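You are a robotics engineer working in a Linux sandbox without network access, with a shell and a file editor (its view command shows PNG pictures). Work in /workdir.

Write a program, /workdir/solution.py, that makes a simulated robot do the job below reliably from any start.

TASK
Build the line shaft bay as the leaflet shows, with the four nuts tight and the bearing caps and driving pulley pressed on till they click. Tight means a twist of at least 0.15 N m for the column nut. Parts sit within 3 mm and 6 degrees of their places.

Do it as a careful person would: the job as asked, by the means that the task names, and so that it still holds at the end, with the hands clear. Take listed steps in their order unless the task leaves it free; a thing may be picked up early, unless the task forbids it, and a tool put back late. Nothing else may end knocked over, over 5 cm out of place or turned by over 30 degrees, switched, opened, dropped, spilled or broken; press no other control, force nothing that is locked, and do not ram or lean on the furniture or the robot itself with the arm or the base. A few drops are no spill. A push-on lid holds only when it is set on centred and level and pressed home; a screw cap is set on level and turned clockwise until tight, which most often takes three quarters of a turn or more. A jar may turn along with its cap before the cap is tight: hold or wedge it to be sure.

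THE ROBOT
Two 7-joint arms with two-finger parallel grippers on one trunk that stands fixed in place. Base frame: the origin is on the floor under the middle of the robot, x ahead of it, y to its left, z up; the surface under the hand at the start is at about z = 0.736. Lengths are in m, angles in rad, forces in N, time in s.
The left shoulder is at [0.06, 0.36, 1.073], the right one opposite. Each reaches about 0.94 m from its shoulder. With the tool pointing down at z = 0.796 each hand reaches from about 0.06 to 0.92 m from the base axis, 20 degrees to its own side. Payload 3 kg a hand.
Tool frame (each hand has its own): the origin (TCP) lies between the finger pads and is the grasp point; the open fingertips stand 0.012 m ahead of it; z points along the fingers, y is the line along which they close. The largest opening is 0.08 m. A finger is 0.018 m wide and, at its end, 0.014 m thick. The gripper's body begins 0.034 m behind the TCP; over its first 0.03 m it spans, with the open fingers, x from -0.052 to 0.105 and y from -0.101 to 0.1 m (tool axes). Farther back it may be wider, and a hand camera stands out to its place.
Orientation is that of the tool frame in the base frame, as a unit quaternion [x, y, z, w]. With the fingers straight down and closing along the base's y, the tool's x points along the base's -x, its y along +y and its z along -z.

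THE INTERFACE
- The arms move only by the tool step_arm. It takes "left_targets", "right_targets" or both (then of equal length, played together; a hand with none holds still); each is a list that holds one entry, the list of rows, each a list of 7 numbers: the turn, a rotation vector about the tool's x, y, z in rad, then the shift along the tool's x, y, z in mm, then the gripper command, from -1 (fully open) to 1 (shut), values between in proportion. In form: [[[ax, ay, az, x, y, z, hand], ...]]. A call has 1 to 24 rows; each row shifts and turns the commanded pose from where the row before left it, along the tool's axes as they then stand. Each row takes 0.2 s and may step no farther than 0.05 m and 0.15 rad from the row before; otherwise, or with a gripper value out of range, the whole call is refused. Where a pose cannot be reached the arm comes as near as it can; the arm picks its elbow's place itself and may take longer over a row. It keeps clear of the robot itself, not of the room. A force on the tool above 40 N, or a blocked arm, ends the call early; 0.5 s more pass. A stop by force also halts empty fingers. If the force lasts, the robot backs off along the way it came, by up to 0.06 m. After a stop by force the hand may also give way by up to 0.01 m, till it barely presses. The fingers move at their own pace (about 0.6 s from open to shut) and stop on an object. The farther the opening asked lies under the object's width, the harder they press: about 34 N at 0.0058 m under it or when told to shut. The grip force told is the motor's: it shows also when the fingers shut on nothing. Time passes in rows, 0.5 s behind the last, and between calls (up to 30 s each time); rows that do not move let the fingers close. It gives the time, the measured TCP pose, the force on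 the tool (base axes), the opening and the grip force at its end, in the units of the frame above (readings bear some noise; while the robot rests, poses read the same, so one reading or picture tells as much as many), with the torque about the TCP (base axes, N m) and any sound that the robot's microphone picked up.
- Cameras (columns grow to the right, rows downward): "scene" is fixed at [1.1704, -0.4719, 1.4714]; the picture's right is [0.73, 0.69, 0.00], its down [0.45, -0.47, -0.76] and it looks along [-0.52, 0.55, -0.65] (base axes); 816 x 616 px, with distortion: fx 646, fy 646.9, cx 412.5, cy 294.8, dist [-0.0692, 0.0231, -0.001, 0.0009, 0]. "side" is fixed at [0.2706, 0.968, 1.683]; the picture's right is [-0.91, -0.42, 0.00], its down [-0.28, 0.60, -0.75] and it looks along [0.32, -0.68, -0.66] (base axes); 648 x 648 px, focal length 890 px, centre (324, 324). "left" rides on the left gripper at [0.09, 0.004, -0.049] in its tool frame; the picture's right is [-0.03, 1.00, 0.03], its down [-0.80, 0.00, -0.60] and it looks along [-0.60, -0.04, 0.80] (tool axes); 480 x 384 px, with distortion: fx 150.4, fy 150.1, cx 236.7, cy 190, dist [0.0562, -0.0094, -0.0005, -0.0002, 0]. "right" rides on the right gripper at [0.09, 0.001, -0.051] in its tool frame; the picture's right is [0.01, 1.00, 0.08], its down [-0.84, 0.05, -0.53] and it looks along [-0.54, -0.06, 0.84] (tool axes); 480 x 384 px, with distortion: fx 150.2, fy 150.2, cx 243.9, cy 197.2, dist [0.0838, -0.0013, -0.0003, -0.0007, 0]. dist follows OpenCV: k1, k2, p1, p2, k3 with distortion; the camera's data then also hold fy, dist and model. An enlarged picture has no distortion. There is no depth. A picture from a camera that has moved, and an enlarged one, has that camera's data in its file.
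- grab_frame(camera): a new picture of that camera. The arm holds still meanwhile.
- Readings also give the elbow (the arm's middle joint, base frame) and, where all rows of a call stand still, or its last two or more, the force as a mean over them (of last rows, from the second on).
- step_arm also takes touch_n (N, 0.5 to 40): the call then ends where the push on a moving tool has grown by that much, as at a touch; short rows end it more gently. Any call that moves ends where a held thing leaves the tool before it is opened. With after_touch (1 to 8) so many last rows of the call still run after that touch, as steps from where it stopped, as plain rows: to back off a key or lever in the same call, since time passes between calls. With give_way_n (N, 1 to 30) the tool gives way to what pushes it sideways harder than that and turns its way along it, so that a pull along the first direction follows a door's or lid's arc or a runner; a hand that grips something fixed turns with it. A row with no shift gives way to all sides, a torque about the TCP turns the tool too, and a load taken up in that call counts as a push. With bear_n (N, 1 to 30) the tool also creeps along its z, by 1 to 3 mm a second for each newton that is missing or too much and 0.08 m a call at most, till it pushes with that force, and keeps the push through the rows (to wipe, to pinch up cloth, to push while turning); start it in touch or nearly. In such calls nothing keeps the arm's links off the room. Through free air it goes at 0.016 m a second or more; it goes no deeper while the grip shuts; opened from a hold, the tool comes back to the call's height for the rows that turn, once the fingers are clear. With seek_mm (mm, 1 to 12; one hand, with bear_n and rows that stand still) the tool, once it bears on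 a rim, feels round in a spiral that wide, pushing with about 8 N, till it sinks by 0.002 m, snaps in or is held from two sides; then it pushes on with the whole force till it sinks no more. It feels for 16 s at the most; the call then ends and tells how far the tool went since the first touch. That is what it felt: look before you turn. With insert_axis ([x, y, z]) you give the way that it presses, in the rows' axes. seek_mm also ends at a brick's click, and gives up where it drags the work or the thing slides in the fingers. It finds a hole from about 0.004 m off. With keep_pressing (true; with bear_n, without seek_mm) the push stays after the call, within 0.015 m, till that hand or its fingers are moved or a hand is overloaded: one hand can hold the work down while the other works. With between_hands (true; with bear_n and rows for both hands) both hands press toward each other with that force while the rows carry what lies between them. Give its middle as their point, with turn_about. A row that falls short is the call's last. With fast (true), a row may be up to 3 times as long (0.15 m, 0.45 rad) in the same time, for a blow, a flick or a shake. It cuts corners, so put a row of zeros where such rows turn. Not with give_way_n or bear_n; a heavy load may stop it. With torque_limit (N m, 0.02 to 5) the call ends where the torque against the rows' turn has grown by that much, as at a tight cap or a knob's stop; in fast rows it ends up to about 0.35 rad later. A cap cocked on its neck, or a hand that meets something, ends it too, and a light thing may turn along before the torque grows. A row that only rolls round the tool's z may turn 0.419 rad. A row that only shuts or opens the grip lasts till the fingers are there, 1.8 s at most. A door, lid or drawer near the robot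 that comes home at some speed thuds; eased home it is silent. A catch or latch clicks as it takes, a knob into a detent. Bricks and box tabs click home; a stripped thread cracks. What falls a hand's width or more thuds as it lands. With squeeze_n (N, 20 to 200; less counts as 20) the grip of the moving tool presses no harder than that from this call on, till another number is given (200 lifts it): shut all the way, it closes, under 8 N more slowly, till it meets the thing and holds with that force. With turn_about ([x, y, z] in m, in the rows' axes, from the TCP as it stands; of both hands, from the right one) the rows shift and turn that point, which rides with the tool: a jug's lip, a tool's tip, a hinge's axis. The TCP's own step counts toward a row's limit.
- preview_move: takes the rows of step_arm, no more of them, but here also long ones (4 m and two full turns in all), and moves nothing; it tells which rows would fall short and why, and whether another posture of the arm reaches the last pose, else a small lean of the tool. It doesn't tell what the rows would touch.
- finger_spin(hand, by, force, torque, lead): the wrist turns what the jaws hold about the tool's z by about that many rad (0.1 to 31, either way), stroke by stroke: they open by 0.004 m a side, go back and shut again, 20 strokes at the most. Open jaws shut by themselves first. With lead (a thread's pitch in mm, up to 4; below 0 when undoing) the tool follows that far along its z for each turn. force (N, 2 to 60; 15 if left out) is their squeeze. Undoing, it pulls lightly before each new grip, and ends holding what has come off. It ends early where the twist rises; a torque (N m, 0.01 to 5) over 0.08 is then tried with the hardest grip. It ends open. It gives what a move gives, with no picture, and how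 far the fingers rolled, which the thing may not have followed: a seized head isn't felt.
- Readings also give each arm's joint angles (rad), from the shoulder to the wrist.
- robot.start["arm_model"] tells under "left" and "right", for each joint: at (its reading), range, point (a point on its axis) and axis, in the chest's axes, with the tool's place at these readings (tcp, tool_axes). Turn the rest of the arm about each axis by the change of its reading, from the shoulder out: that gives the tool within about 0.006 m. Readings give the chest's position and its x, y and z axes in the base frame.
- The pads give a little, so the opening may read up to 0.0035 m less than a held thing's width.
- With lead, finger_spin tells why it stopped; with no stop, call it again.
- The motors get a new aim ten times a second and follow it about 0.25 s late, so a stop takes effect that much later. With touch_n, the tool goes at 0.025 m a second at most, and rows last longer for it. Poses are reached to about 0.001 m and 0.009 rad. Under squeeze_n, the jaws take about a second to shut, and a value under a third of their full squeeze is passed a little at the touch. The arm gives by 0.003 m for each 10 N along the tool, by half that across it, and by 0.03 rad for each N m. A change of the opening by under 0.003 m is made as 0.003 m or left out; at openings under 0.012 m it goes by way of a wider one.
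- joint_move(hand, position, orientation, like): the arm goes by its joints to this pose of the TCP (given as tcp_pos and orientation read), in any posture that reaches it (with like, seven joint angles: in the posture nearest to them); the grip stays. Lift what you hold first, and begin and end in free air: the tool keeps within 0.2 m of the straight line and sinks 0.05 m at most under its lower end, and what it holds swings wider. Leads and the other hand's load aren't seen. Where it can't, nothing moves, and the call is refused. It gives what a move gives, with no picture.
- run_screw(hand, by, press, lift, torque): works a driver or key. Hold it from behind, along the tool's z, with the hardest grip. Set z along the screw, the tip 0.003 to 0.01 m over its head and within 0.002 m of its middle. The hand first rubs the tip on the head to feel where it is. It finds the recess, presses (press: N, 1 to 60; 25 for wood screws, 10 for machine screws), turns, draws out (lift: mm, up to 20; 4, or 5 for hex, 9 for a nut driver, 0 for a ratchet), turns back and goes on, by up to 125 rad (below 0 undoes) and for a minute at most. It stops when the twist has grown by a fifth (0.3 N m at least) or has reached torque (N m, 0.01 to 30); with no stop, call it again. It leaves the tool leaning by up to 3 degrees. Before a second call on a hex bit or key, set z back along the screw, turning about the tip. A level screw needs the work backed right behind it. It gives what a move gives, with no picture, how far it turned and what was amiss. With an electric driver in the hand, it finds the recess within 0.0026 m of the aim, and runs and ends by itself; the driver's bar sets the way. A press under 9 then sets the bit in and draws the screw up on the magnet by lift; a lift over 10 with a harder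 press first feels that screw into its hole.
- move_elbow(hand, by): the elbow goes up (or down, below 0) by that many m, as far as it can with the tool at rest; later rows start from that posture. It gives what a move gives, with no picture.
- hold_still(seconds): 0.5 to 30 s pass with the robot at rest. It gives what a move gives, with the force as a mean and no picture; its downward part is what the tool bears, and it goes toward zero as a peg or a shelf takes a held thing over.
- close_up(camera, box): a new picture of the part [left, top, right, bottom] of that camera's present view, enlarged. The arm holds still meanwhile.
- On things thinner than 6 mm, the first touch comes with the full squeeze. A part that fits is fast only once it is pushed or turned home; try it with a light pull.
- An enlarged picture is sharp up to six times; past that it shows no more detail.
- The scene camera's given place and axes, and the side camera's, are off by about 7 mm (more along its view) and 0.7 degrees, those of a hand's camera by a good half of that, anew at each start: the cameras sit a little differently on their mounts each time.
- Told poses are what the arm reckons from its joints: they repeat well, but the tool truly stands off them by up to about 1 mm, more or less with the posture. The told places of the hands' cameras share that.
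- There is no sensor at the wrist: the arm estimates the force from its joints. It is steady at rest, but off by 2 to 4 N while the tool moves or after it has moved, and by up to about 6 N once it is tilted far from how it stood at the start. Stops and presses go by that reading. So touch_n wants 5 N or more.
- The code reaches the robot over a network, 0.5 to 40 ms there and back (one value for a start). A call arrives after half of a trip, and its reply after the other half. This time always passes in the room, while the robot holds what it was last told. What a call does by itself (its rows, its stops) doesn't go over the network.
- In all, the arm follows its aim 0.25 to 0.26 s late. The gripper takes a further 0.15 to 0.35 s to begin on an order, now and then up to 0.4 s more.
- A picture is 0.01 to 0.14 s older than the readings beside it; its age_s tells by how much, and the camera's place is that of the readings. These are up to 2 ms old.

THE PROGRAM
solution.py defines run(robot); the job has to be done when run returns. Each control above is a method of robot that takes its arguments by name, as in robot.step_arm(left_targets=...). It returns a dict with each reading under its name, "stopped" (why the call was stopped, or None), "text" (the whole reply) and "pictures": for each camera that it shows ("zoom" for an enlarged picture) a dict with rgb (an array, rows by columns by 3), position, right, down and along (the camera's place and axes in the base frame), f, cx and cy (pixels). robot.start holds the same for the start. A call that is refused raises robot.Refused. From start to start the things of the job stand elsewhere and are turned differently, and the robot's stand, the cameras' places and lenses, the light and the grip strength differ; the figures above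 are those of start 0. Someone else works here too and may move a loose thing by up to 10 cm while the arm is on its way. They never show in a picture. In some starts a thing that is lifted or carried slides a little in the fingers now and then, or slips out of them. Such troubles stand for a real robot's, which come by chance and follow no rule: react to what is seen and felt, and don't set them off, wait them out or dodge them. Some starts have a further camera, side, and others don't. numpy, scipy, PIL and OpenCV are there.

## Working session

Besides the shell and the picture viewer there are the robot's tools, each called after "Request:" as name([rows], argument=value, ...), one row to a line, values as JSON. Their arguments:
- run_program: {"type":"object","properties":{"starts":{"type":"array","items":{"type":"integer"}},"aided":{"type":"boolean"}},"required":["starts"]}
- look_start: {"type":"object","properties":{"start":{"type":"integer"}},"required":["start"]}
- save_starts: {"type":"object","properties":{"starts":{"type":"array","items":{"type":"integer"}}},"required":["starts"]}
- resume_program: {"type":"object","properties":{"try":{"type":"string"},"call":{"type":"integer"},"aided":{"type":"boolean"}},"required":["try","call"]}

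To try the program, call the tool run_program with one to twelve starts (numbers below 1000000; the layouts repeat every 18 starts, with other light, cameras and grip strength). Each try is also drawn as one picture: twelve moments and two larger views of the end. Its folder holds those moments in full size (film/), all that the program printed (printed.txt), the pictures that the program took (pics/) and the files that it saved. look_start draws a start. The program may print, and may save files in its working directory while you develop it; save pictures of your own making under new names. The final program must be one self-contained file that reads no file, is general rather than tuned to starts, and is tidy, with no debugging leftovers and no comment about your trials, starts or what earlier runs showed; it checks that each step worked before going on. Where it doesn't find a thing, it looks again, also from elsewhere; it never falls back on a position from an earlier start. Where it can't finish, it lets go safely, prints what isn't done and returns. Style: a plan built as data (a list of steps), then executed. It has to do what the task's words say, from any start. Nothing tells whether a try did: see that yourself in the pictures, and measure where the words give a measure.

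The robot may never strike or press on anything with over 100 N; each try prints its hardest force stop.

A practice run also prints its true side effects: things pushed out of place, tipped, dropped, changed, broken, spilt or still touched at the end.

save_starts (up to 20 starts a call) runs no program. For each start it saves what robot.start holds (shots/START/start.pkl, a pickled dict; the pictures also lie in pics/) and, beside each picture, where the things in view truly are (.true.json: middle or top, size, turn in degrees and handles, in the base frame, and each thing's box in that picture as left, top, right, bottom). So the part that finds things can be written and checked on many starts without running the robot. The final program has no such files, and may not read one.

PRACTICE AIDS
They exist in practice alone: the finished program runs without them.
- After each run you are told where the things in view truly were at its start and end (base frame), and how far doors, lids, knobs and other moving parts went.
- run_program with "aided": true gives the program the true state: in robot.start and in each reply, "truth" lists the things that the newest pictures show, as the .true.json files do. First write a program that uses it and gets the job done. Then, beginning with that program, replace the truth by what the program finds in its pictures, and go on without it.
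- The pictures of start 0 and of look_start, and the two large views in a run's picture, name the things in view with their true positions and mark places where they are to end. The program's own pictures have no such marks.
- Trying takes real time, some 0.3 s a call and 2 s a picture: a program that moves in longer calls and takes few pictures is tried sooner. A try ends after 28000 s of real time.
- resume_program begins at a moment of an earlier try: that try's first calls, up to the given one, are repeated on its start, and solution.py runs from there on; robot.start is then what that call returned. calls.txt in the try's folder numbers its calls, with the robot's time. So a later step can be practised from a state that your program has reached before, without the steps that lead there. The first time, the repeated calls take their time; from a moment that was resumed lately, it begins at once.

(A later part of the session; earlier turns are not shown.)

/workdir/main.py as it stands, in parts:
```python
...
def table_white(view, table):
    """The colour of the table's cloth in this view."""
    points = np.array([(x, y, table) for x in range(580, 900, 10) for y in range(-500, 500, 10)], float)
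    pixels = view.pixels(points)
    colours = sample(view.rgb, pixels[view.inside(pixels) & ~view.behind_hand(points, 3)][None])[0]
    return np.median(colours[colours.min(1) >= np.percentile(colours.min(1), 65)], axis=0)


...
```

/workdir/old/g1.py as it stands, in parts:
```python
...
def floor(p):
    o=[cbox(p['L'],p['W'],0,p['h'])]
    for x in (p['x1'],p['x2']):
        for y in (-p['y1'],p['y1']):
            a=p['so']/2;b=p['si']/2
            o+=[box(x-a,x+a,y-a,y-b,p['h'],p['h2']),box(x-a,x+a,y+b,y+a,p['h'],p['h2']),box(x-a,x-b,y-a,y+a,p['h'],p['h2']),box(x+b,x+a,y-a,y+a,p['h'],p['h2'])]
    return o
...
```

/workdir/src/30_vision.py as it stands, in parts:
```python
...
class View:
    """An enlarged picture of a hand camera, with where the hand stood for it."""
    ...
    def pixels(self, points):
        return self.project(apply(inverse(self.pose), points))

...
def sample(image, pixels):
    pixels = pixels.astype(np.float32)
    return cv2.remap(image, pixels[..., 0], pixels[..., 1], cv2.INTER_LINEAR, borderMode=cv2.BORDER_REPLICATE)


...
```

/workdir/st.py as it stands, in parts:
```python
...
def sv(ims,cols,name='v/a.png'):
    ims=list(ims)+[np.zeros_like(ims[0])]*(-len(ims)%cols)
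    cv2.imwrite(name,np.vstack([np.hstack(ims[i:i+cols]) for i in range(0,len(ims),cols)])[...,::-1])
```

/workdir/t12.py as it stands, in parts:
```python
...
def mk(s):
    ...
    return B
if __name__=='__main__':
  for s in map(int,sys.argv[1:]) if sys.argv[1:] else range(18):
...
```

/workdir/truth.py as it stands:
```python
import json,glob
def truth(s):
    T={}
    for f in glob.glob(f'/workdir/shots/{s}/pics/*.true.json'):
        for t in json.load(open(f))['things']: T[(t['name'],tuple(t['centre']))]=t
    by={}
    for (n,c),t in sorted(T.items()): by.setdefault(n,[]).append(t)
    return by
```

View /workdir/v/a.png

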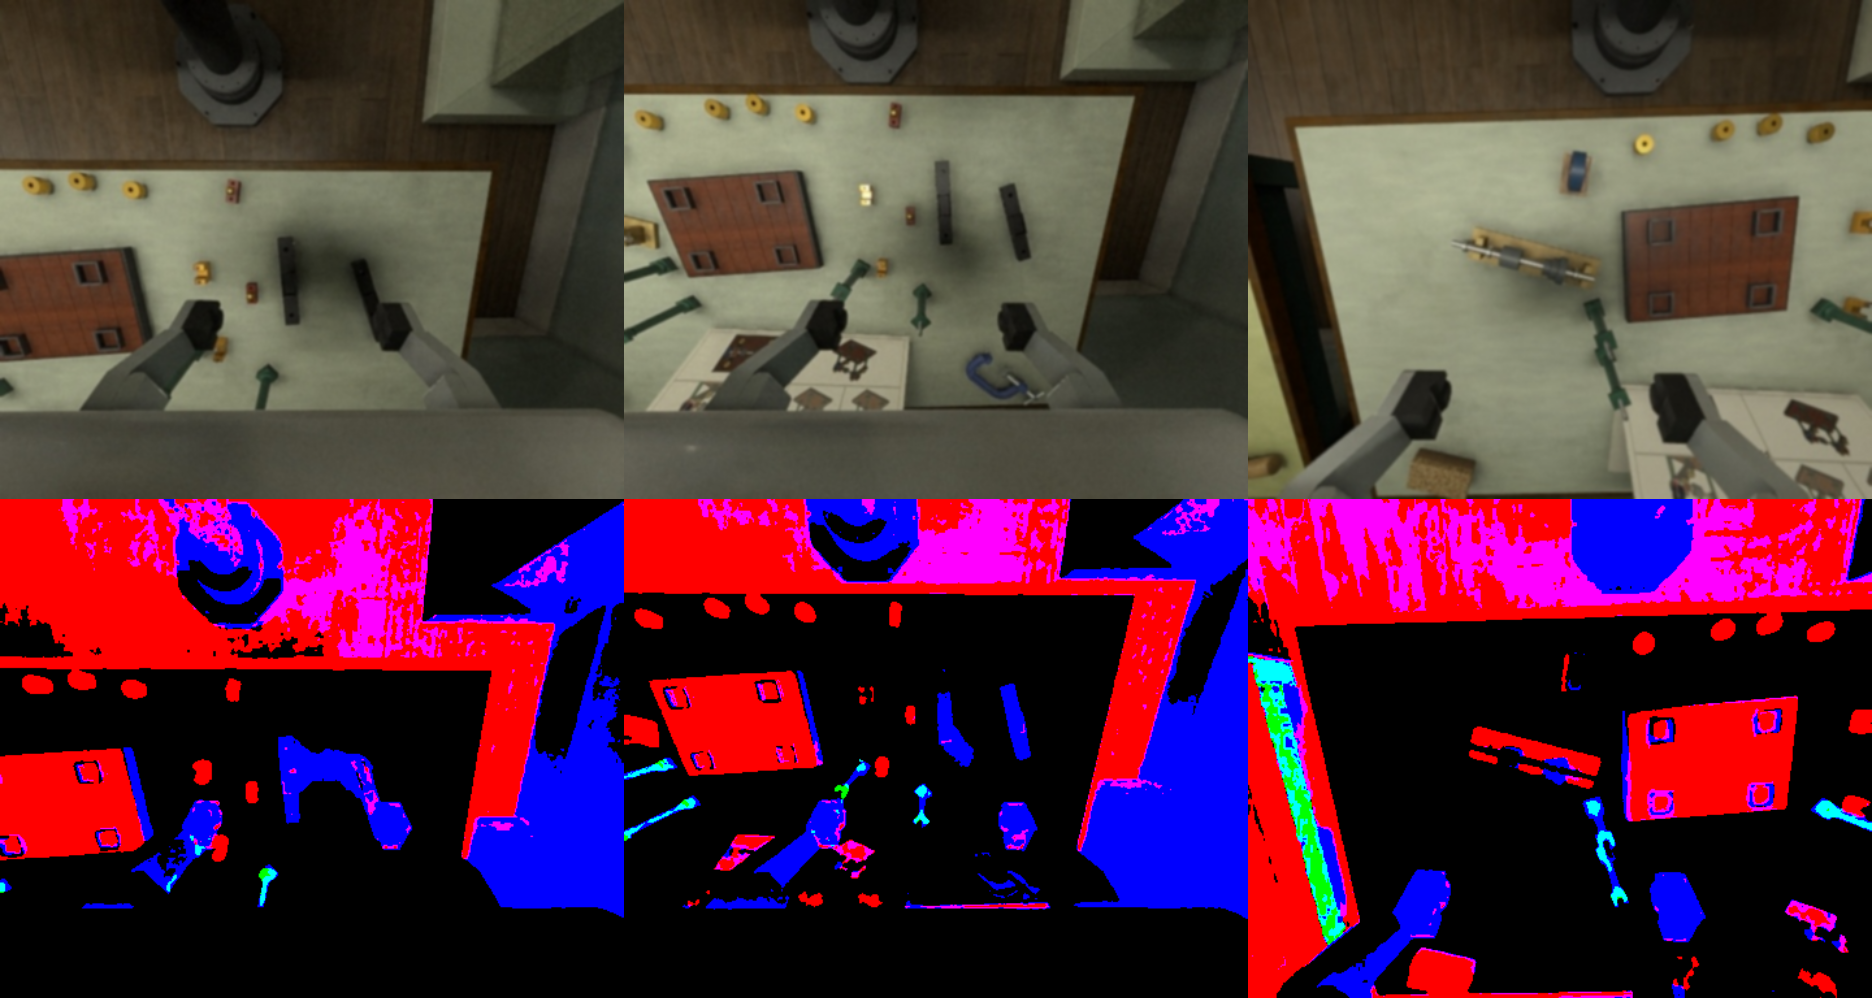

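Request:
save_starts(starts=[100,101,102,103,104,105,106,107,108,109,110,111,112,113,114,115,116,117,118,119])

```text
shots/100: start.pkl, pics/000_scene.true.json, pics/000_right.true.json, pics/000_left.true.json, pics/000_side.true.json
shots/101: start.pkl, pics/000_scene.true.json, pics/000_right.true.json, pics/000_left.true.json, pics/000_side.true.json
shots/102: start.pkl, pics/000_scene.true.json, pics/000_right.true.json, pics/000_left.true.json, pics/000_side.true.json
shots/103: start.pkl, pics/000_scene.true.json, pics/000_right.true.json, pics/000_left.true.json, pics/000_side.true.json
shots/104: start.pkl, pics/000_scene.true.json, pics/000_right.true.json, pics/000_left.true.json, pics/000_side.true.json
shots/105: start.pkl, pics/000_scene.true.json, pics/000_right.true.json, pics/000_left.true.json, pics/000_side.true.json
shots/106: start.pkl, pics/000_scene.true.json, pics/000_right.true.json, pics/000_left.true.json, pics/000_side.true.json
shots/107: start.pkl, pics/000_scene.true.json, pics/000_right.true.json, pics/000_left.true.json, pics/000_side.true.json
shots/108: start.pkl, pics/000_scene.true.json, pics/000_right.true.json, pics/000_left.true.json, pics/000_side.true.json
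shots/109: start.pkl, pics/000_scene.true.json, pics/000_right.true.json, pics/000_left.true.json, pics/000_side.true.json
shots/110: start.pkl, pics/000_scene.true.json, pics/000_right.true.json, pics/000_left.true.json, pics/000_side.true.json
shots/111: start.pkl, pics/000_scene.true.json, pics/000_right.true.json, pics/000_left.true.json, pics/000_side.true.json
shots/112: start.pkl, pics/000_scene.true.json, pics/000_right.true.json, pics/000_left.true.json, pics/000_side.true.json
shots/113: start.pkl, pics/000_scene.true.json, pics/000_right.true.json, pics/000_left.true.json, pics/000_side.true.json
shots/114: start.pkl, pics/000_scene.true.json, pics/000_right.true.json, pics/000_left.true.json, pics/000_side.true.json
shots/115: start.pkl, pics/000_scene.true.json, pics/000_right.true.json, pics/000_left.true.json, pics/000_side.true.json
shots/116: start.pkl, pics/000_scene.true.json, pics/000_right.true.json, pics/000_left.true.json, pics/000_side.true.json
shots/117: start.pkl, pics/000_scene.true.json, pics/000_right.true.json, pics/000_left.true.json, pics/000_side.true.json
shots/118: start.pkl, pics/000_scene.true.json, pics/000_right.true.json, pics/000_left.true.json, pics/000_side.true.json
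shots/119: start.pkl, pics/000_scene.true.json, pics/000_right.true.json, pics/000_left.true.json, pics/000_side.true.json
```

Request:
save_starts(starts=[120,121,122,123,124,125,126,127,128,129,130,131,132,133,134,135,136,137,138,139])

```text
shots/120: start.pkl, pics/000_scene.true.json, pics/000_right.true.json, pics/000_left.true.json, pics/000_side.true.json
shots/121: start.pkl, pics/000_scene.true.json, pics/000_right.true.json, pics/000_left.true.json, pics/000_side.true.json
shots/122: start.pkl, pics/000_scene.true.json, pics/000_right.true.json, pics/000_left.true.json, pics/000_side.true.json
shots/123: start.pkl, pics/000_scene.true.json, pics/000_right.true.json, pics/000_left.true.json, pics/000_side.true.json
shots/124: start.pkl, pics/000_scene.true.json, pics/000_right.true.json, pics/000_left.true.json, pics/000_side.true.json
shots/125: start.pkl, pics/000_scene.true.json, pics/000_right.true.json, pics/000_left.true.json, pics/000_side.true.json
shots/126: start.pkl, pics/000_scene.true.json, pics/000_right.true.json, pics/000_left.true.json, pics/000_side.true.json
shots/127: start.pkl, pics/000_scene.true.json, pics/000_right.true.json, pics/000_left.true.json, pics/000_side.true.json
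shots/128: start.pkl, pics/000_scene.true.json, pics/000_right.true.json, pics/000_left.true.json, pics/000_side.true.json
shots/129: start.pkl, pics/000_scene.true.json, pics/000_right.true.json, pics/000_left.true.json, pics/000_side.true.json
shots/130: start.pkl, pics/000_scene.true.json, pics/000_right.true.json, pics/000_left.true.json, pics/000_side.true.json
shots/131: start.pkl, pics/000_scene.true.json, pics/000_right.true.json, pics/000_left.true.json, pics/000_side.true.json
shots/132: start.pkl, pics/000_scene.true.json, pics/000_right.true.json, pics/000_left.true.json, pics/000_side.true.json
shots/133: start.pkl, pics/000_scene.true.json, pics/000_right.true.json, pics/000_left.true.json, pics/000_side.true.json
shots/134: start.pkl, pics/000_scene.true.json, pics/000_right.true.json, pics/000_left.true.json, pics/000_side.true.json
shots/135: start.pkl, pics/000_scene.true.json, pics/000_right.true.json, pics/000_left.true.json, pics/000_side.true.json
shots/136: start.pkl, pics/000_scene.true.json, pics/000_right.true.json, pics/000_left.true.json, pics/000_side.true.json
shots/137: start.pkl, pics/000_scene.true.json, pics/000_right.true.json, pics/000_left.true.json, pics/000_side.true.json
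shots/138: start.pkl, pics/000_scene.true.json, pics/000_right.true.json, pics/000_left.true.json, pics/000_side.true.json
shots/139: start.pkl, pics/000_scene.true.json, pics/000_right.true.json, pics/000_left.true.json, pics/000_side.true.json
```

Request:
save_starts(starts=[140,141,142,143,144,145,146,147,148,149,150,151,152,153,154,155,156,157,158,159])

```text
shots/140: start.pkl, pics/000_scene.true.json, pics/000_right.true.json, pics/000_left.true.json, pics/000_side.true.json
shots/141: start.pkl, pics/000_scene.true.json, pics/000_right.true.json, pics/000_left.true.json, pics/000_side.true.json
shots/142: start.pkl, pics/000_scene.true.json, pics/000_right.true.json, pics/000_left.true.json, pics/000_side.true.json
shots/143: start.pkl, pics/000_scene.true.json, pics/000_right.true.json, pics/000_left.true.json, pics/000_side.true.json
shots/144: start.pkl, pics/000_scene.true.json, pics/000_right.true.json, pics/000_left.true.json, pics/000_side.true.json
shots/145: start.pkl, pics/000_scene.true.json, pics/000_right.true.json, pics/000_left.true.json, pics/000_side.true.json
shots/146: start.pkl, pics/000_scene.true.json, pics/000_right.true.json, pics/000_left.true.json, pics/000_side.true.json
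shots/147: start.pkl, pics/000_scene.true.json, pics/000_right.true.json, pics/000_left.true.json, pics/000_side.true.json
shots/148: start.pkl, pics/000_scene.true.json, pics/000_right.true.json, pics/000_left.true.json, pics/000_side.true.json
shots/149: start.pkl, pics/000_scene.true.json, pics/000_right.true.json, pics/000_left.true.json, pics/000_side.true.json
shots/150: start.pkl, pics/000_scene.true.json, pics/000_right.true.json, pics/000_left.true.json, pics/000_side.true.json
shots/151: start.pkl, pics/000_scene.true.json, pics/000_right.true.json, pics/000_left.true.json, pics/000_side.true.json
shots/152: start.pkl, pics/000_scene.true.json, pics/000_right.true.json, pics/000_left.true.json, pics/000_side.true.json
shots/153: start.pkl, pics/000_scene.true.json, pics/000_right.true.json, pics/000_left.true.json, pics/000_side.true.json
shots/154: start.pkl, pics/000_scene.true.json, pics/000_right.true.json, pics/000_left.true.json, pics/000_side.true.json
shots/155: start.pkl, pics/000_scene.true.json, pics/000_right.true.json, pics/000_left.true.json, pics/000_side.true.json
shots/156: start.pkl, pics/000_scene.true.json, pics/000_right.true.json, pics/000_left.true.json, pics/000_side.true.json
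shots/157: start.pkl, pics/000_scene.true.json, pics/000_right.true.json, pics/000_left.true.json, pics/000_side.true.json
shots/158: start.pkl, pics/000_scene.true.json, pics/000_right.true.json, pics/000_left.true.json, pics/000_side.true.json
shots/159: start.pkl, pics/000_scene.true.json, pics/000_right.true.json, pics/000_left.true.json, pics/000_side.true.json
```

Request:
save_starts(starts=[160,161,162,163,164,165,166,167,168,169,170,171,172,173,174,175,176,177,178,42])

```text
shots/160: start.pkl, pics/000_scene.true.json, pics/000_right.true.json, pics/000_left.true.json, pics/000_side.true.json
shots/161: start.pkl, pics/000_scene.true.json, pics/000_right.true.json, pics/000_left.true.json, pics/000_side.true.json
shots/162: start.pkl, pics/000_scene.true.json, pics/000_right.true.json, pics/000_left.true.json, pics/000_side.true.json
shots/163: start.pkl, pics/000_scene.true.json, pics/000_right.true.json, pics/000_left.true.json, pics/000_side.true.json
shots/164: start.pkl, pics/000_scene.true.json, pics/000_right.true.json, pics/000_left.true.json, pics/000_side.true.json
shots/165: start.pkl, pics/000_scene.true.json, pics/000_right.true.json, pics/000_left.true.json, pics/000_side.true.json
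shots/166: start.pkl, pics/000_scene.true.json, pics/000_right.true.json, pics/000_left.true.json, pics/000_side.true.json
shots/167: start.pkl, pics/000_scene.true.json, pics/000_right.true.json, pics/000_left.true.json, pics/000_side.true.json
shots/168: start.pkl, pics/000_scene.true.json, pics/000_right.true.json, pics/000_left.true.json, pics/000_side.true.json
shots/169: start.pkl, pics/000_scene.true.json, pics/000_right.true.json, pics/000_left.true.json, pics/000_side.true.json
shots/170: start.pkl, pics/000_scene.true.json, pics/000_right.true.json, pics/000_left.true.json, pics/000_side.true.json
shots/171: start.pkl, pics/000_scene.true.json, pics/000_right.true.json, pics/000_left.true.json, pics/000_side.true.json
shots/172: start.pkl, pics/000_scene.true.json, pics/000_right.true.json, pics/000_left.true.json, pics/000_side.true.json
shots/173: start.pkl, pics/000_scene.true.json, pics/000_right.true.json, pics/000_left.true.json, pics/000_side.true.json
shots/174: start.pkl, pics/000_scene.true.json, pics/000_right.true.json, pics/000_left.true.json, pics/000_side.true.json
shots/175: start.pkl, pics/000_scene.true.json, pics/000_right.true.json, pics/000_left.true.json, pics/000_side.true.json
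shots/176: start.pkl, pics/000_scene.true.json, pics/000_right.true.json, pics/000_left.true.json, pics/000_side.true.json
shots/177: start.pkl, pics/000_scene.true.json, pics/000_right.true.json, pics/000_left.true.json, pics/000_side.true.json
shots/178: start.pkl, pics/000_scene.true.json, pics/000_right.true.json, pics/000_left.true.json, pics/000_side.true.json
shots/42: start.pkl, pics/000_scene.true.json, pics/000_right.true.json, pics/000_left.true.json, pics/000_side.true.json
```

```bash
cd /workdir && cat > t28.py <<'EOF'
from st import *
from t12 import mk
import os
np.set_printoptions(precision=2,suppress=True,linewidth=200)
STARTS=sorted(int(d) for d in os.listdir('shots') if d.isdigit())
def views(s):
    B=mk(s);out=[]
    for a in B.arms:
        pc=dict(a.lens);K=np.array([[pc['f'],0,pc['cx']],[0,pc.get('fy',pc['f']),pc['cy']],[0,0,1]])
        K2=K.copy();K2[1,1]=pc['f']
        pc['rgb']=cv2.undistort(pc['rgb'],K,np.array(pc.get('dist',np.zeros(5)),float),None,K2)
        v=View(pc,a);a.white=table_white(v,B.bench.table);out.append(v)
    return B,out
if __name__=='__main__':
    ims=[];W=[]
    for s in STARTS:
        try: B,vs=views(s)
        except Exception as e: print(s,repr(e));continue
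        w=B.arms[0].white;W.append((np.log(w[1]/np.sqrt(w[0]*w[2])),np.log(w[0]/w[2]),w.mean(),s))
        v=vs[0];X,Y=np.meshgrid(np.arange(500,1000,4.),np.arange(-380,380,4.)+B.bench.floor[1,3]+100,indexing='ij')
        im=sample(v.rgb,v.pixels(np.dstack([X,Y,0*X+B.bench.table]))).astype(np.uint8);cv2.putText(im,str(s),(2,12),0,.4,(255,255,0));ims.append(im)
    W=np.array(W);o=np.argsort(W[:,0]);sv([ims[i] for i in o],10);print(np.percentile(W,[0,5,50,95,100],axis=0))
EOF
python3 t28.py
```

```text
[[  -0.06   -0.06  114.22    0.  ]
 [  -0.03   -0.01  132.16    5.8 ]
 [   0.03    0.11  164.93  122.  ]
 [   0.09    0.25  221.38  174.2 ]
 [   0.15    0.37  250.28 5041.  ]]
```

View /workdir/v/a.png

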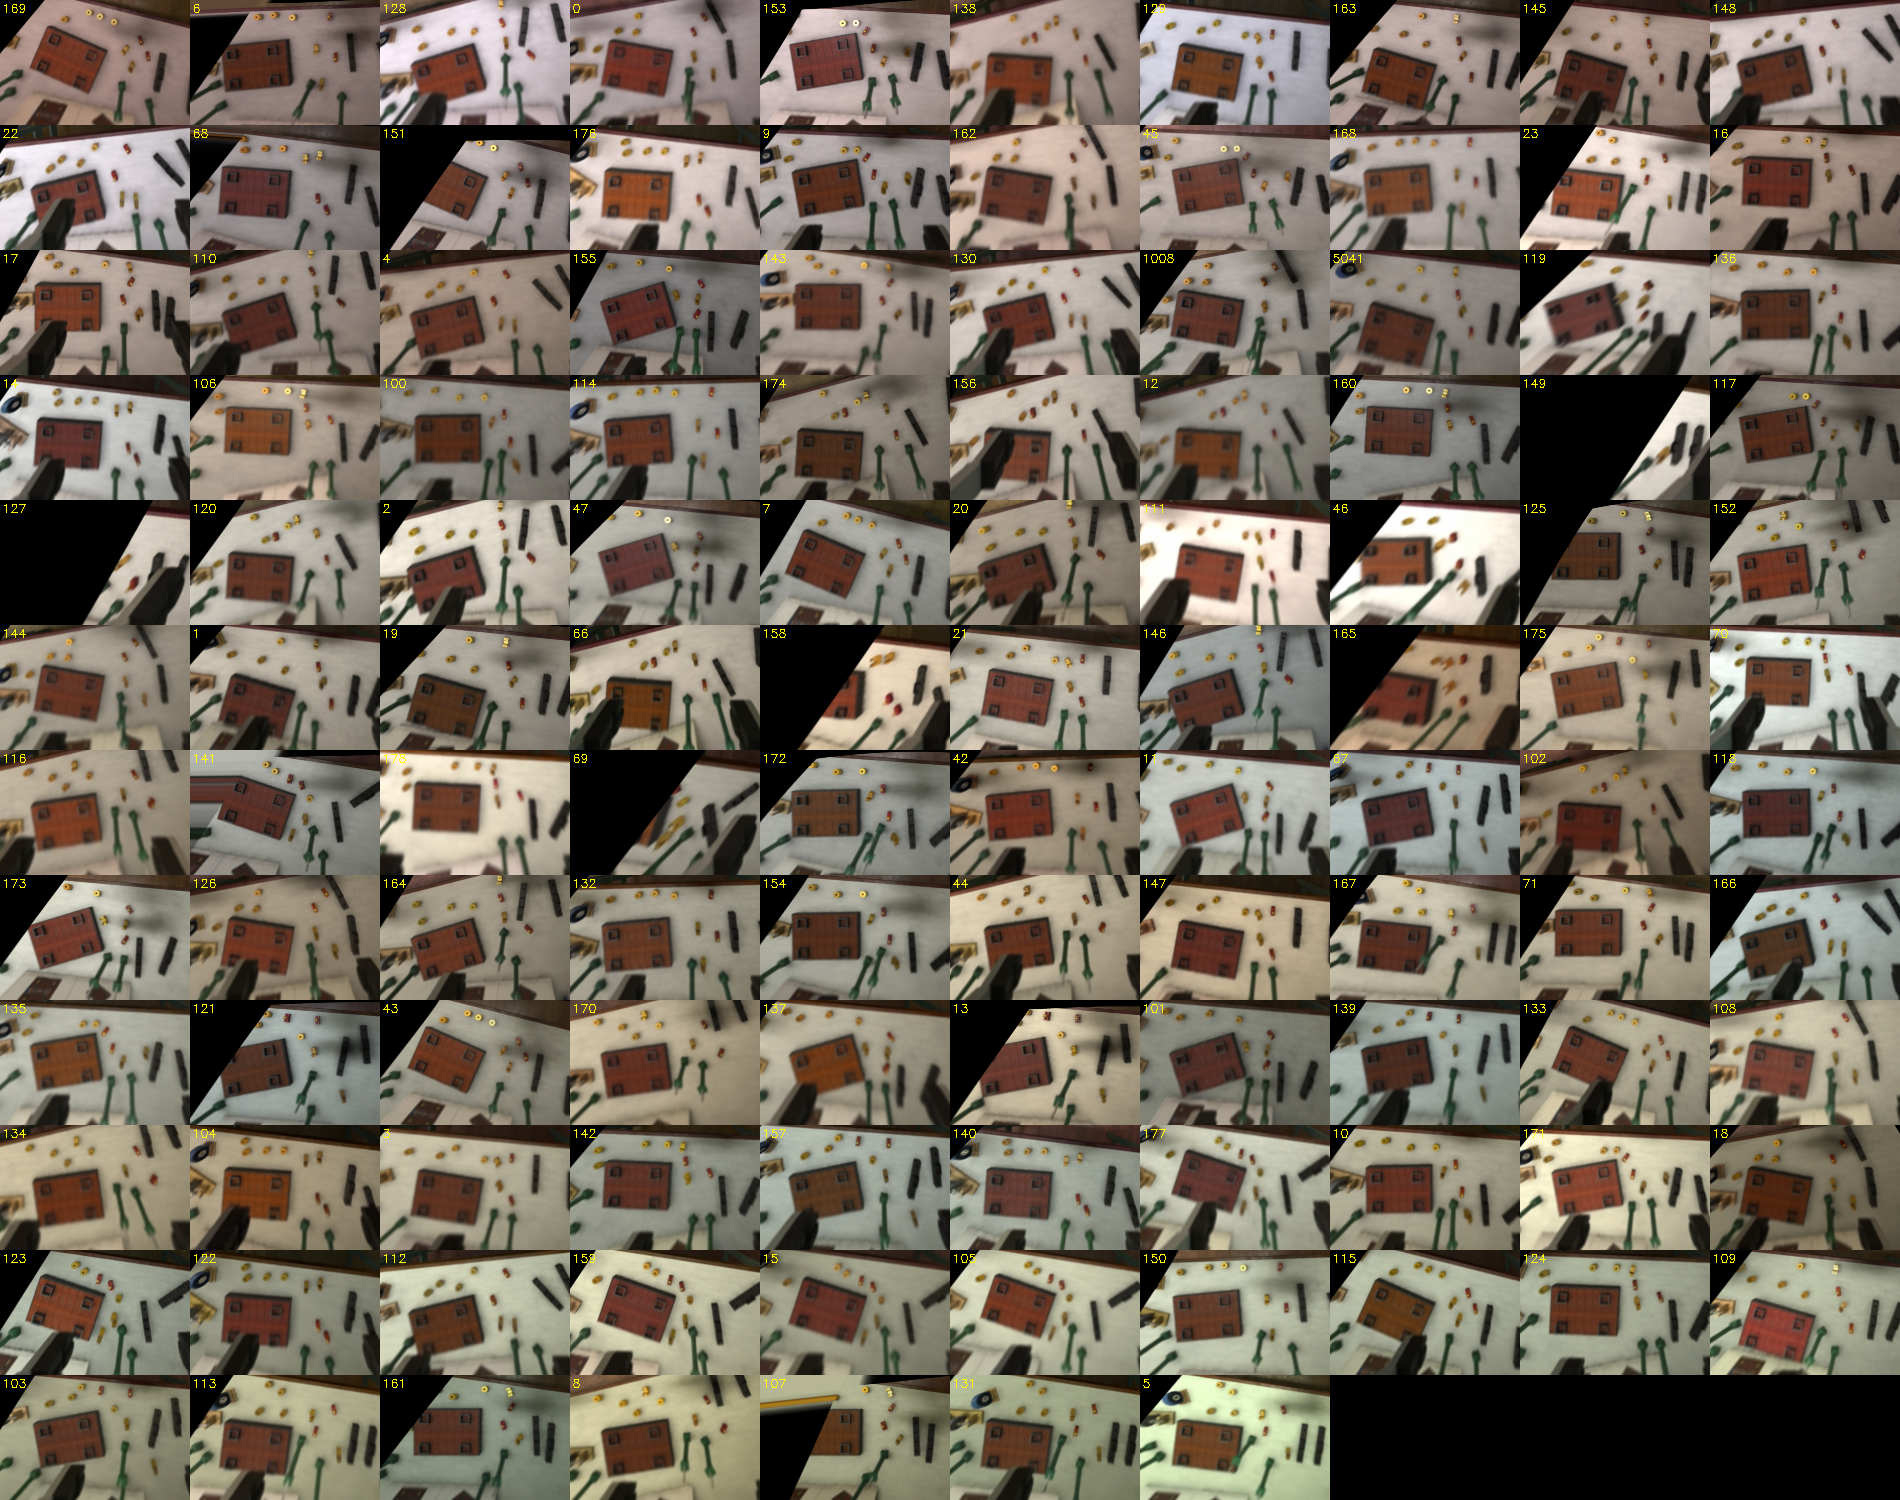

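```bash
cd /workdir && ls && wc -l src/*
```

```text
__pycache__
build.py
cj.py
data
dev.py
e_.py
ed.py
hs.py
lg.sh
main.py
mo.py
montage.py
ms.py
off.py
ok.sh
old
pd.py
pics
ps.py
runs
sheet.py
shots
slips.py
sol_dev.py
sol_topple.py
solution.py
src
st.py
start0
states
t1.py
t10.py
t11.py
t12.py
t13.py
t14.py
t15.py
t16.py
t17.py
t18.py
t19.py
t2.py
t20.py
t21.py
t22.py
t23.py
t23b.py
t24.py
t25.py
t25b.py
t26.py
t27.py
t28.py
t3.py
t4.py
t5.py
t6.py
t7.py
t8.py
t9.py
truth.py
tw.py
v
  195 src/10_geometry.py
   64 src/20_shapes.py
  226 src/30_vision.py
   79 src/35_chart.py
  237 src/40_arm.py
  494 src/50_bench.py
  169 src/60_survey.py
  395 src/70_skills.py
   46 src/80_plan.py
 1905 total
```

```bash
cd /workdir && cat src/35_chart.py src/60_survey.py
```

```text
# ---------------------------------------------------------------- colours and the chart of the table

CELL = 4.0
CELLS = np.stack(np.meshgrid(np.arange(340, 1160, CELL), np.arange(-820, 820, CELL), indexing="ij"), -1)


def table_white(view, table):
    """The colour of the table's cloth in this view."""
    points = np.array([(x, y, table) for x in range(580, 900, 10) for y in range(-500, 500, 10)], float)
    pixels = view.pixels(points)
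    colours = sample(view.rgb, pixels[view.inside(pixels) & ~view.behind_hand(points, 3)][None])[0]
    return np.median(colours[colours.min(1) >= np.percentile(colours.min(1), 65)], axis=0)


def colour_masks(view):
    """Which pixels have which of the kit's colours, judged against the table's white."""
    rgb = view.rgb / view.arm.white
    value = rgb.max(2)
    pale = (value - rgb.min(2)) < 0.2 * value
    bright = np.percentile(value[pale], 80) if pale.mean() > 0.05 else 1.0
    hue, saturation, value = cv2.split(cv2.cvtColor((rgb / bright).astype(np.float32), cv2.COLOR_RGB2HSV))
    return {"green": (hue > 75) & (hue < 175) & (saturation > 0.2),
            "blue": (hue > 180) & (hue < 250) & (saturation > 0.25),
            "warm": ((hue < 70) | (hue > 330)) & (saturation > 0.2),
            "black": (value < 0.45) & (saturation < 0.4),
            "any": (saturation > 0.17) | (value < 0.45)}


def grown(cells, margin):
    """A mask of cells, widened by a margin (or narrowed, if that is below zero)."""
    if margin < 0:
        return ~grown(~cells, -margin)
    return cv2.distanceTransform((~cells).astype(np.uint8), cv2.DIST_L2, 5) * CELL <= margin


def largest(cells):
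    """The largest connected group of the cells."""
    labels = cv2.connectedComponents(cells.astype(np.uint8))[1]
    return cells & (labels == np.bincount(labels[cells], minlength=1).argmax())


def covered(clouds):
    """The cells under the convex outlines of the clouds."""
    cells = np.zeros(CELLS.shape[:2], np.uint8)
    for cloud in clouds:
        indices = ((cloud[:, 1::-1] - CELLS[0, 0, ::-1]) / CELL).round().astype(np.int32)
        cv2.fillConvexPoly(cells, cv2.convexHull(indices), 1)
    return cells > 0


def silhouettes(view, things):
    """The pixels that the things cover."""
    mask = np.zeros(view.rgb.shape[:2], np.uint8)
    for thing in things:
        for solid in thing.shape.solids:
            pixels = np.clip(view.pixels(apply(thing.pose, solid)), -5000, 5000)
            cv2.fillConvexPoly(mask, cv2.convexHull(pixels.round().astype(np.int32)), 1)
    return cv2.dilate(mask, np.ones((5, 5), np.uint8)) > 0


def chart(view, mask, heights):
    """The cells of the table over which the view shows the mask at all of these heights."""
    found = np.ones(CELLS.shape[:2], bool)
    for z in heights:
        points = np.dstack([CELLS, np.full(CELLS.shape[:2], z)])
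        pixels = view.pixels(points)
        found &= view.inside(pixels) & (sample(mask.astype(np.float32), pixels) > 0.5)
        found[found] = ~view.behind_hand(points[found], 3)
    return found


def patches(cells, shortest, longest):
    """The middles of the connected groups of cells whose length lies in a range, the largest first."""
    count, labels = cv2.connectedComponents(cells.astype(np.uint8))
    groups = sorted((CELLS[labels == label].astype(np.float32) for label in range(1, count)), key=len, reverse=True)
    outlines = [cv2.minAreaRect(group) for group in groups if len(group) > 4]
    return [np.array(centre) for centre, sides, _ in outlines if shortest <= max(sides) + CELL <= longest]


# ---------------------------------------------------------------- getting about and finding things

STANDS = ((640, 130), (640, 430), (740, 280), (560, 280), (720, 0), (540, 60), (560, 540), (730, 500), (650, 280))
SURE, LIKELY = 0.55, 0.4    # shares of a shape's edges that have to be met: to find it, and to confirm it


class Surveyor:
    """Moves the hands through free air and finds out where things are."""

    def __init__(self, robot):
        self.rig = Rig(robot)
        self.arms = self.rig.arms
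        self.bench = Bench(self.arms)
        self.last_seen, self.floor_moved = None, False

    def rest(self, arm):
        """Bring an arm out of the way and into its usual posture."""
        home = hand_pose((620, arm.sign * 560, self.bench.table + 310), 0)
        if distance(arm.pose, home) > 15:
            self.go(arm, home)
        if arm.contorted and not arm.held:
            arm.straighten()

    def travel(self, arm, goal):
        """Bring a hand to a pose in free air, with the other one out of the way unless it is busy."""
        other = self.arms[arm is self.arms[0]]
        if not other.busy:
            self.rest(other)
        if arm.contorted and not arm.held:
            self.rest(arm)
        self.go(arm, goal)

    def go(self, arm, goal):
        for leg in self.bench.route(arm, goal):
            if len(leg) > 1 or distance(arm.pose, leg[0]) > 1.5 or angle_between(arm.pose, leg[0]) > 1:
                arm.glide(*leg)
                arm.expect(leg[-1], 35)

    def stands(self, near=None):
        """Bring the hands, one after the other, to places from which they look over the table."""
        stands = [(arm, hand_pose((x, arm.sign * y, self.bench.table + height), 0, -20))
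                  for height in (300, 240) for x, y in STANDS for arm in self.arms]
        if near is not None:
            stands.sort(key=lambda stand: distance(stand[1], shift(70, 0, 450) @ near))
        for arm, pose in stands:
            self.travel(arm, pose)
            if not arm.held and arm.opening != OPEN:
                arm.move(opening=OPEN)
            yield arm

    def hiders(self, thing):
        """The shapes near a thing that may stand in front of it."""
        return [(other.shape, other.pose) for other in self.bench.things(thing)
                if other.kind and distance(other.pose, thing.pose) < 200]

    def survey(self):
        pad_views = [self.calibrate(arm) for arm in self.arms]
        self.find_floor(8)
        for arm, views in zip(self.arms, pad_views):
            self.measure_floor(arm, views)
        self.find_leaflet()
        self.find_parts()

    def calibrate(self, arm):
        """Find the camera's place on the hand from pictures of the finger pads, which are returned."""
        for x, y in STANDS:
            self.travel(arm, hand_pose((x, arm.sign * (y + 200), self.bench.table + 240), 0, -25))
            views = []
            for opening in (OPEN, 24):
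                arm.move(opening=opening)
                views += [arm.look(apply(arm.pose, slab(36, 26, -14, 18, y=side * (opening / 2 + 5)))) for side in SIDES]
            arm.move(opening=OPEN)
            if calibrate_on_pads(arm, views) > 0.7:
                arm.white = table_white(arm.look(), self.bench.table)
                return views
        raise Trouble(f"the {arm.side} camera does not show the finger pads")

    def find_floor(self, doubt):
        """Find the bay floor; the table's height may be off by doubt."""
        bench = self.bench
        for arm in self.stands():
            view = arm.look()
            for point in patches(chart(view, colour_masks(view)["warm"], [bench.table + DECK_Z]), 190, 330):
                guess = level(*point, bench.table, -90)
                close = arm.look(apply(guess, slab(380, 330, 0, 30)))
                poses = [shift(z=z) @ guess @ turn(z=yaw) for yaw in range(-50, 51, 2) for z in {-doubt, 0, doubt}]
                finds = search(DECK, poses, [close], 24, 3)
                floor, met = max((fit(DECK, pose, [close], (4, 4, doubt, 0, 0, 2), reaches=WIDE) for pose in finds),
                                 key=lambda found: found[1])
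                if met > LIKELY:
                    bench.place_floor(floor)
                    self.floor_moved = False
                    return
        raise Trouble("the bay floor is not to be seen")

    def measure_floor(self, arm, pad_views):
        """Look at the floor from three sides, for its exact place and for that of the camera."""
        bench, views = self.bench, []
        for yaw in (-70, 0, 70):
            point = bench.floor[:3, 3] + (-40, 0, 220)
            self.travel(arm, hand_pose(point, 0.6 * arm.outward(point) + yaw))
            views.append(arm.look(apply(bench.floor, FLOOR.corners)))
        floor, met = calibrate(arm, pad_views, views, bench.floor, (8, 6) + WIDE)
        if met < LIKELY:
            raise Trouble("the bay floor could not be measured")
        bench.floor, bench.table = floor, floor[2, 3]

    def find_leaflet(self):
        """The leaflet stands behind the floor, where the hands have to keep clear of it."""
        bench = self.bench
        poses = [bench.floor @ level(-30, 220, 0, yaw) for yaw in range(-44, 45, 2)]
        for aside in (120, 30, 220):
            views = []
            for arm in self.arms[::-1]:
                self.travel(arm, hand_pose((640, bench.floor[1, 3] + arm.sign * aside, bench.table + 300), 0, 10))
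                views.append(arm.look())
            pose, met = max((fit(LEAFLET, find, views, (10, 10, 0, 0, 0, 3), reaches=(8, 6) + FINE)
                             for find in search(LEAFLET, poses, views, 190, 4)), key=lambda found: found[1])
            if met > 0.45:
                bench.fixtures.append(Thing(LEAFLET, pose))
                return

    def find_parts(self):
        """Look from stand after stand till all parts are known."""
        for arm in self.stands(self.last_seen) if self.bench.missing() else ():
            self.scan(arm)
            if not self.bench.missing():
                self.bench.top |= covered([self.bench.cloud()])
                return
        if self.bench.missing():
            raise Trouble(f"a {self.bench.missing()[0].name} is not to be seen")

    def scan(self, arm):
        """Look closely at each patch of colour that no known thing accounts for."""
        view, bench = arm.look(), self.bench
        masks, below, missing = colour_masks(view), view.pose[:2, 3], set(bench.missing())
        bench.top |= chart(view, ~masks["any"], [bench.table]) & (np.linalg.norm(CELLS - below, axis=2) < 340)
        lost, unknown = self.last_seen is not None, ~silhouettes(view, bench.things())
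        for colour, heights, shortest, longest in PATCHES + (FALLEN_PATCHES if lost else ()):
            kinds = [kind for kind in KINDS.values() if kind.colour == colour]
            postures = [(kind, lie, pose) for kind in kinds for lie in kind.lies for pose in lie.postures(kind.shape)
                        if lost or pose is kind.lies[0].pose]
            cells = chart(view, masks[colour], bench.table + np.array(heights)) & chart(view, unknown, [bench.table + heights[0]])
            for point in patches(cells, shortest, longest):
                if np.linalg.norm(point - below) < 340 and set(kinds) & missing:
                    self.identify(arm, [Thing(kind.shape, shift(*point, bench.table) @ pose, kind, lie)
                                        for kind, lie, pose in postures])

    def identify(self, arm, guesses):
        """Add to the bench whichever of the guessed parts fits best, if it fits well and better than its rivals."""
        bench = self.bench
        foot = shift(*guesses[0].middle[:2], bench.table)
        corners = apply(inverse(foot), np.vstack([part.surround(0) for part in guesses]))
        radius = np.linalg.norm(corners[:, :2], axis=1).max()
        span, step = 10 + radius / (6 if self.last_seen is None else 3), 1.2 + radius / 80
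        view = arm.look(apply(foot, rod(2 * (radius + span), 0, corners[:, 2].max())))
        for part in guesses:
            part.pose, part.met = best_fit(part.shape, part.turnings(180, 2 * step), [view], span, part.doubt(3, 0.5, 5),
                                           self.hiders(part), step)
        part = max(guesses, key=lambda guess: guess.met - 0.03 * guess.propped)
        rivals = [thing for thing in bench.things() if thing.shape is not part.lie.holder and thing.overlaps(part)]
        if part.kind not in bench.missing() + [rival.kind for rival in rivals]:
            rivals.append(min((other for other in bench.parts if other.kind is part.kind), key=lambda other: other.met))
        if part.met > max([SURE] + [rival.met + 0.05 for rival in rivals]):
            bench.parts = [other for other in bench.parts if other not in rivals] + [part]
            if part.lie.holder and part.lie.holder not in [fixture.shape for fixture in bench.fixtures]:
                bench.fixtures.append(Thing(part.lie.holder, part.pose))
```

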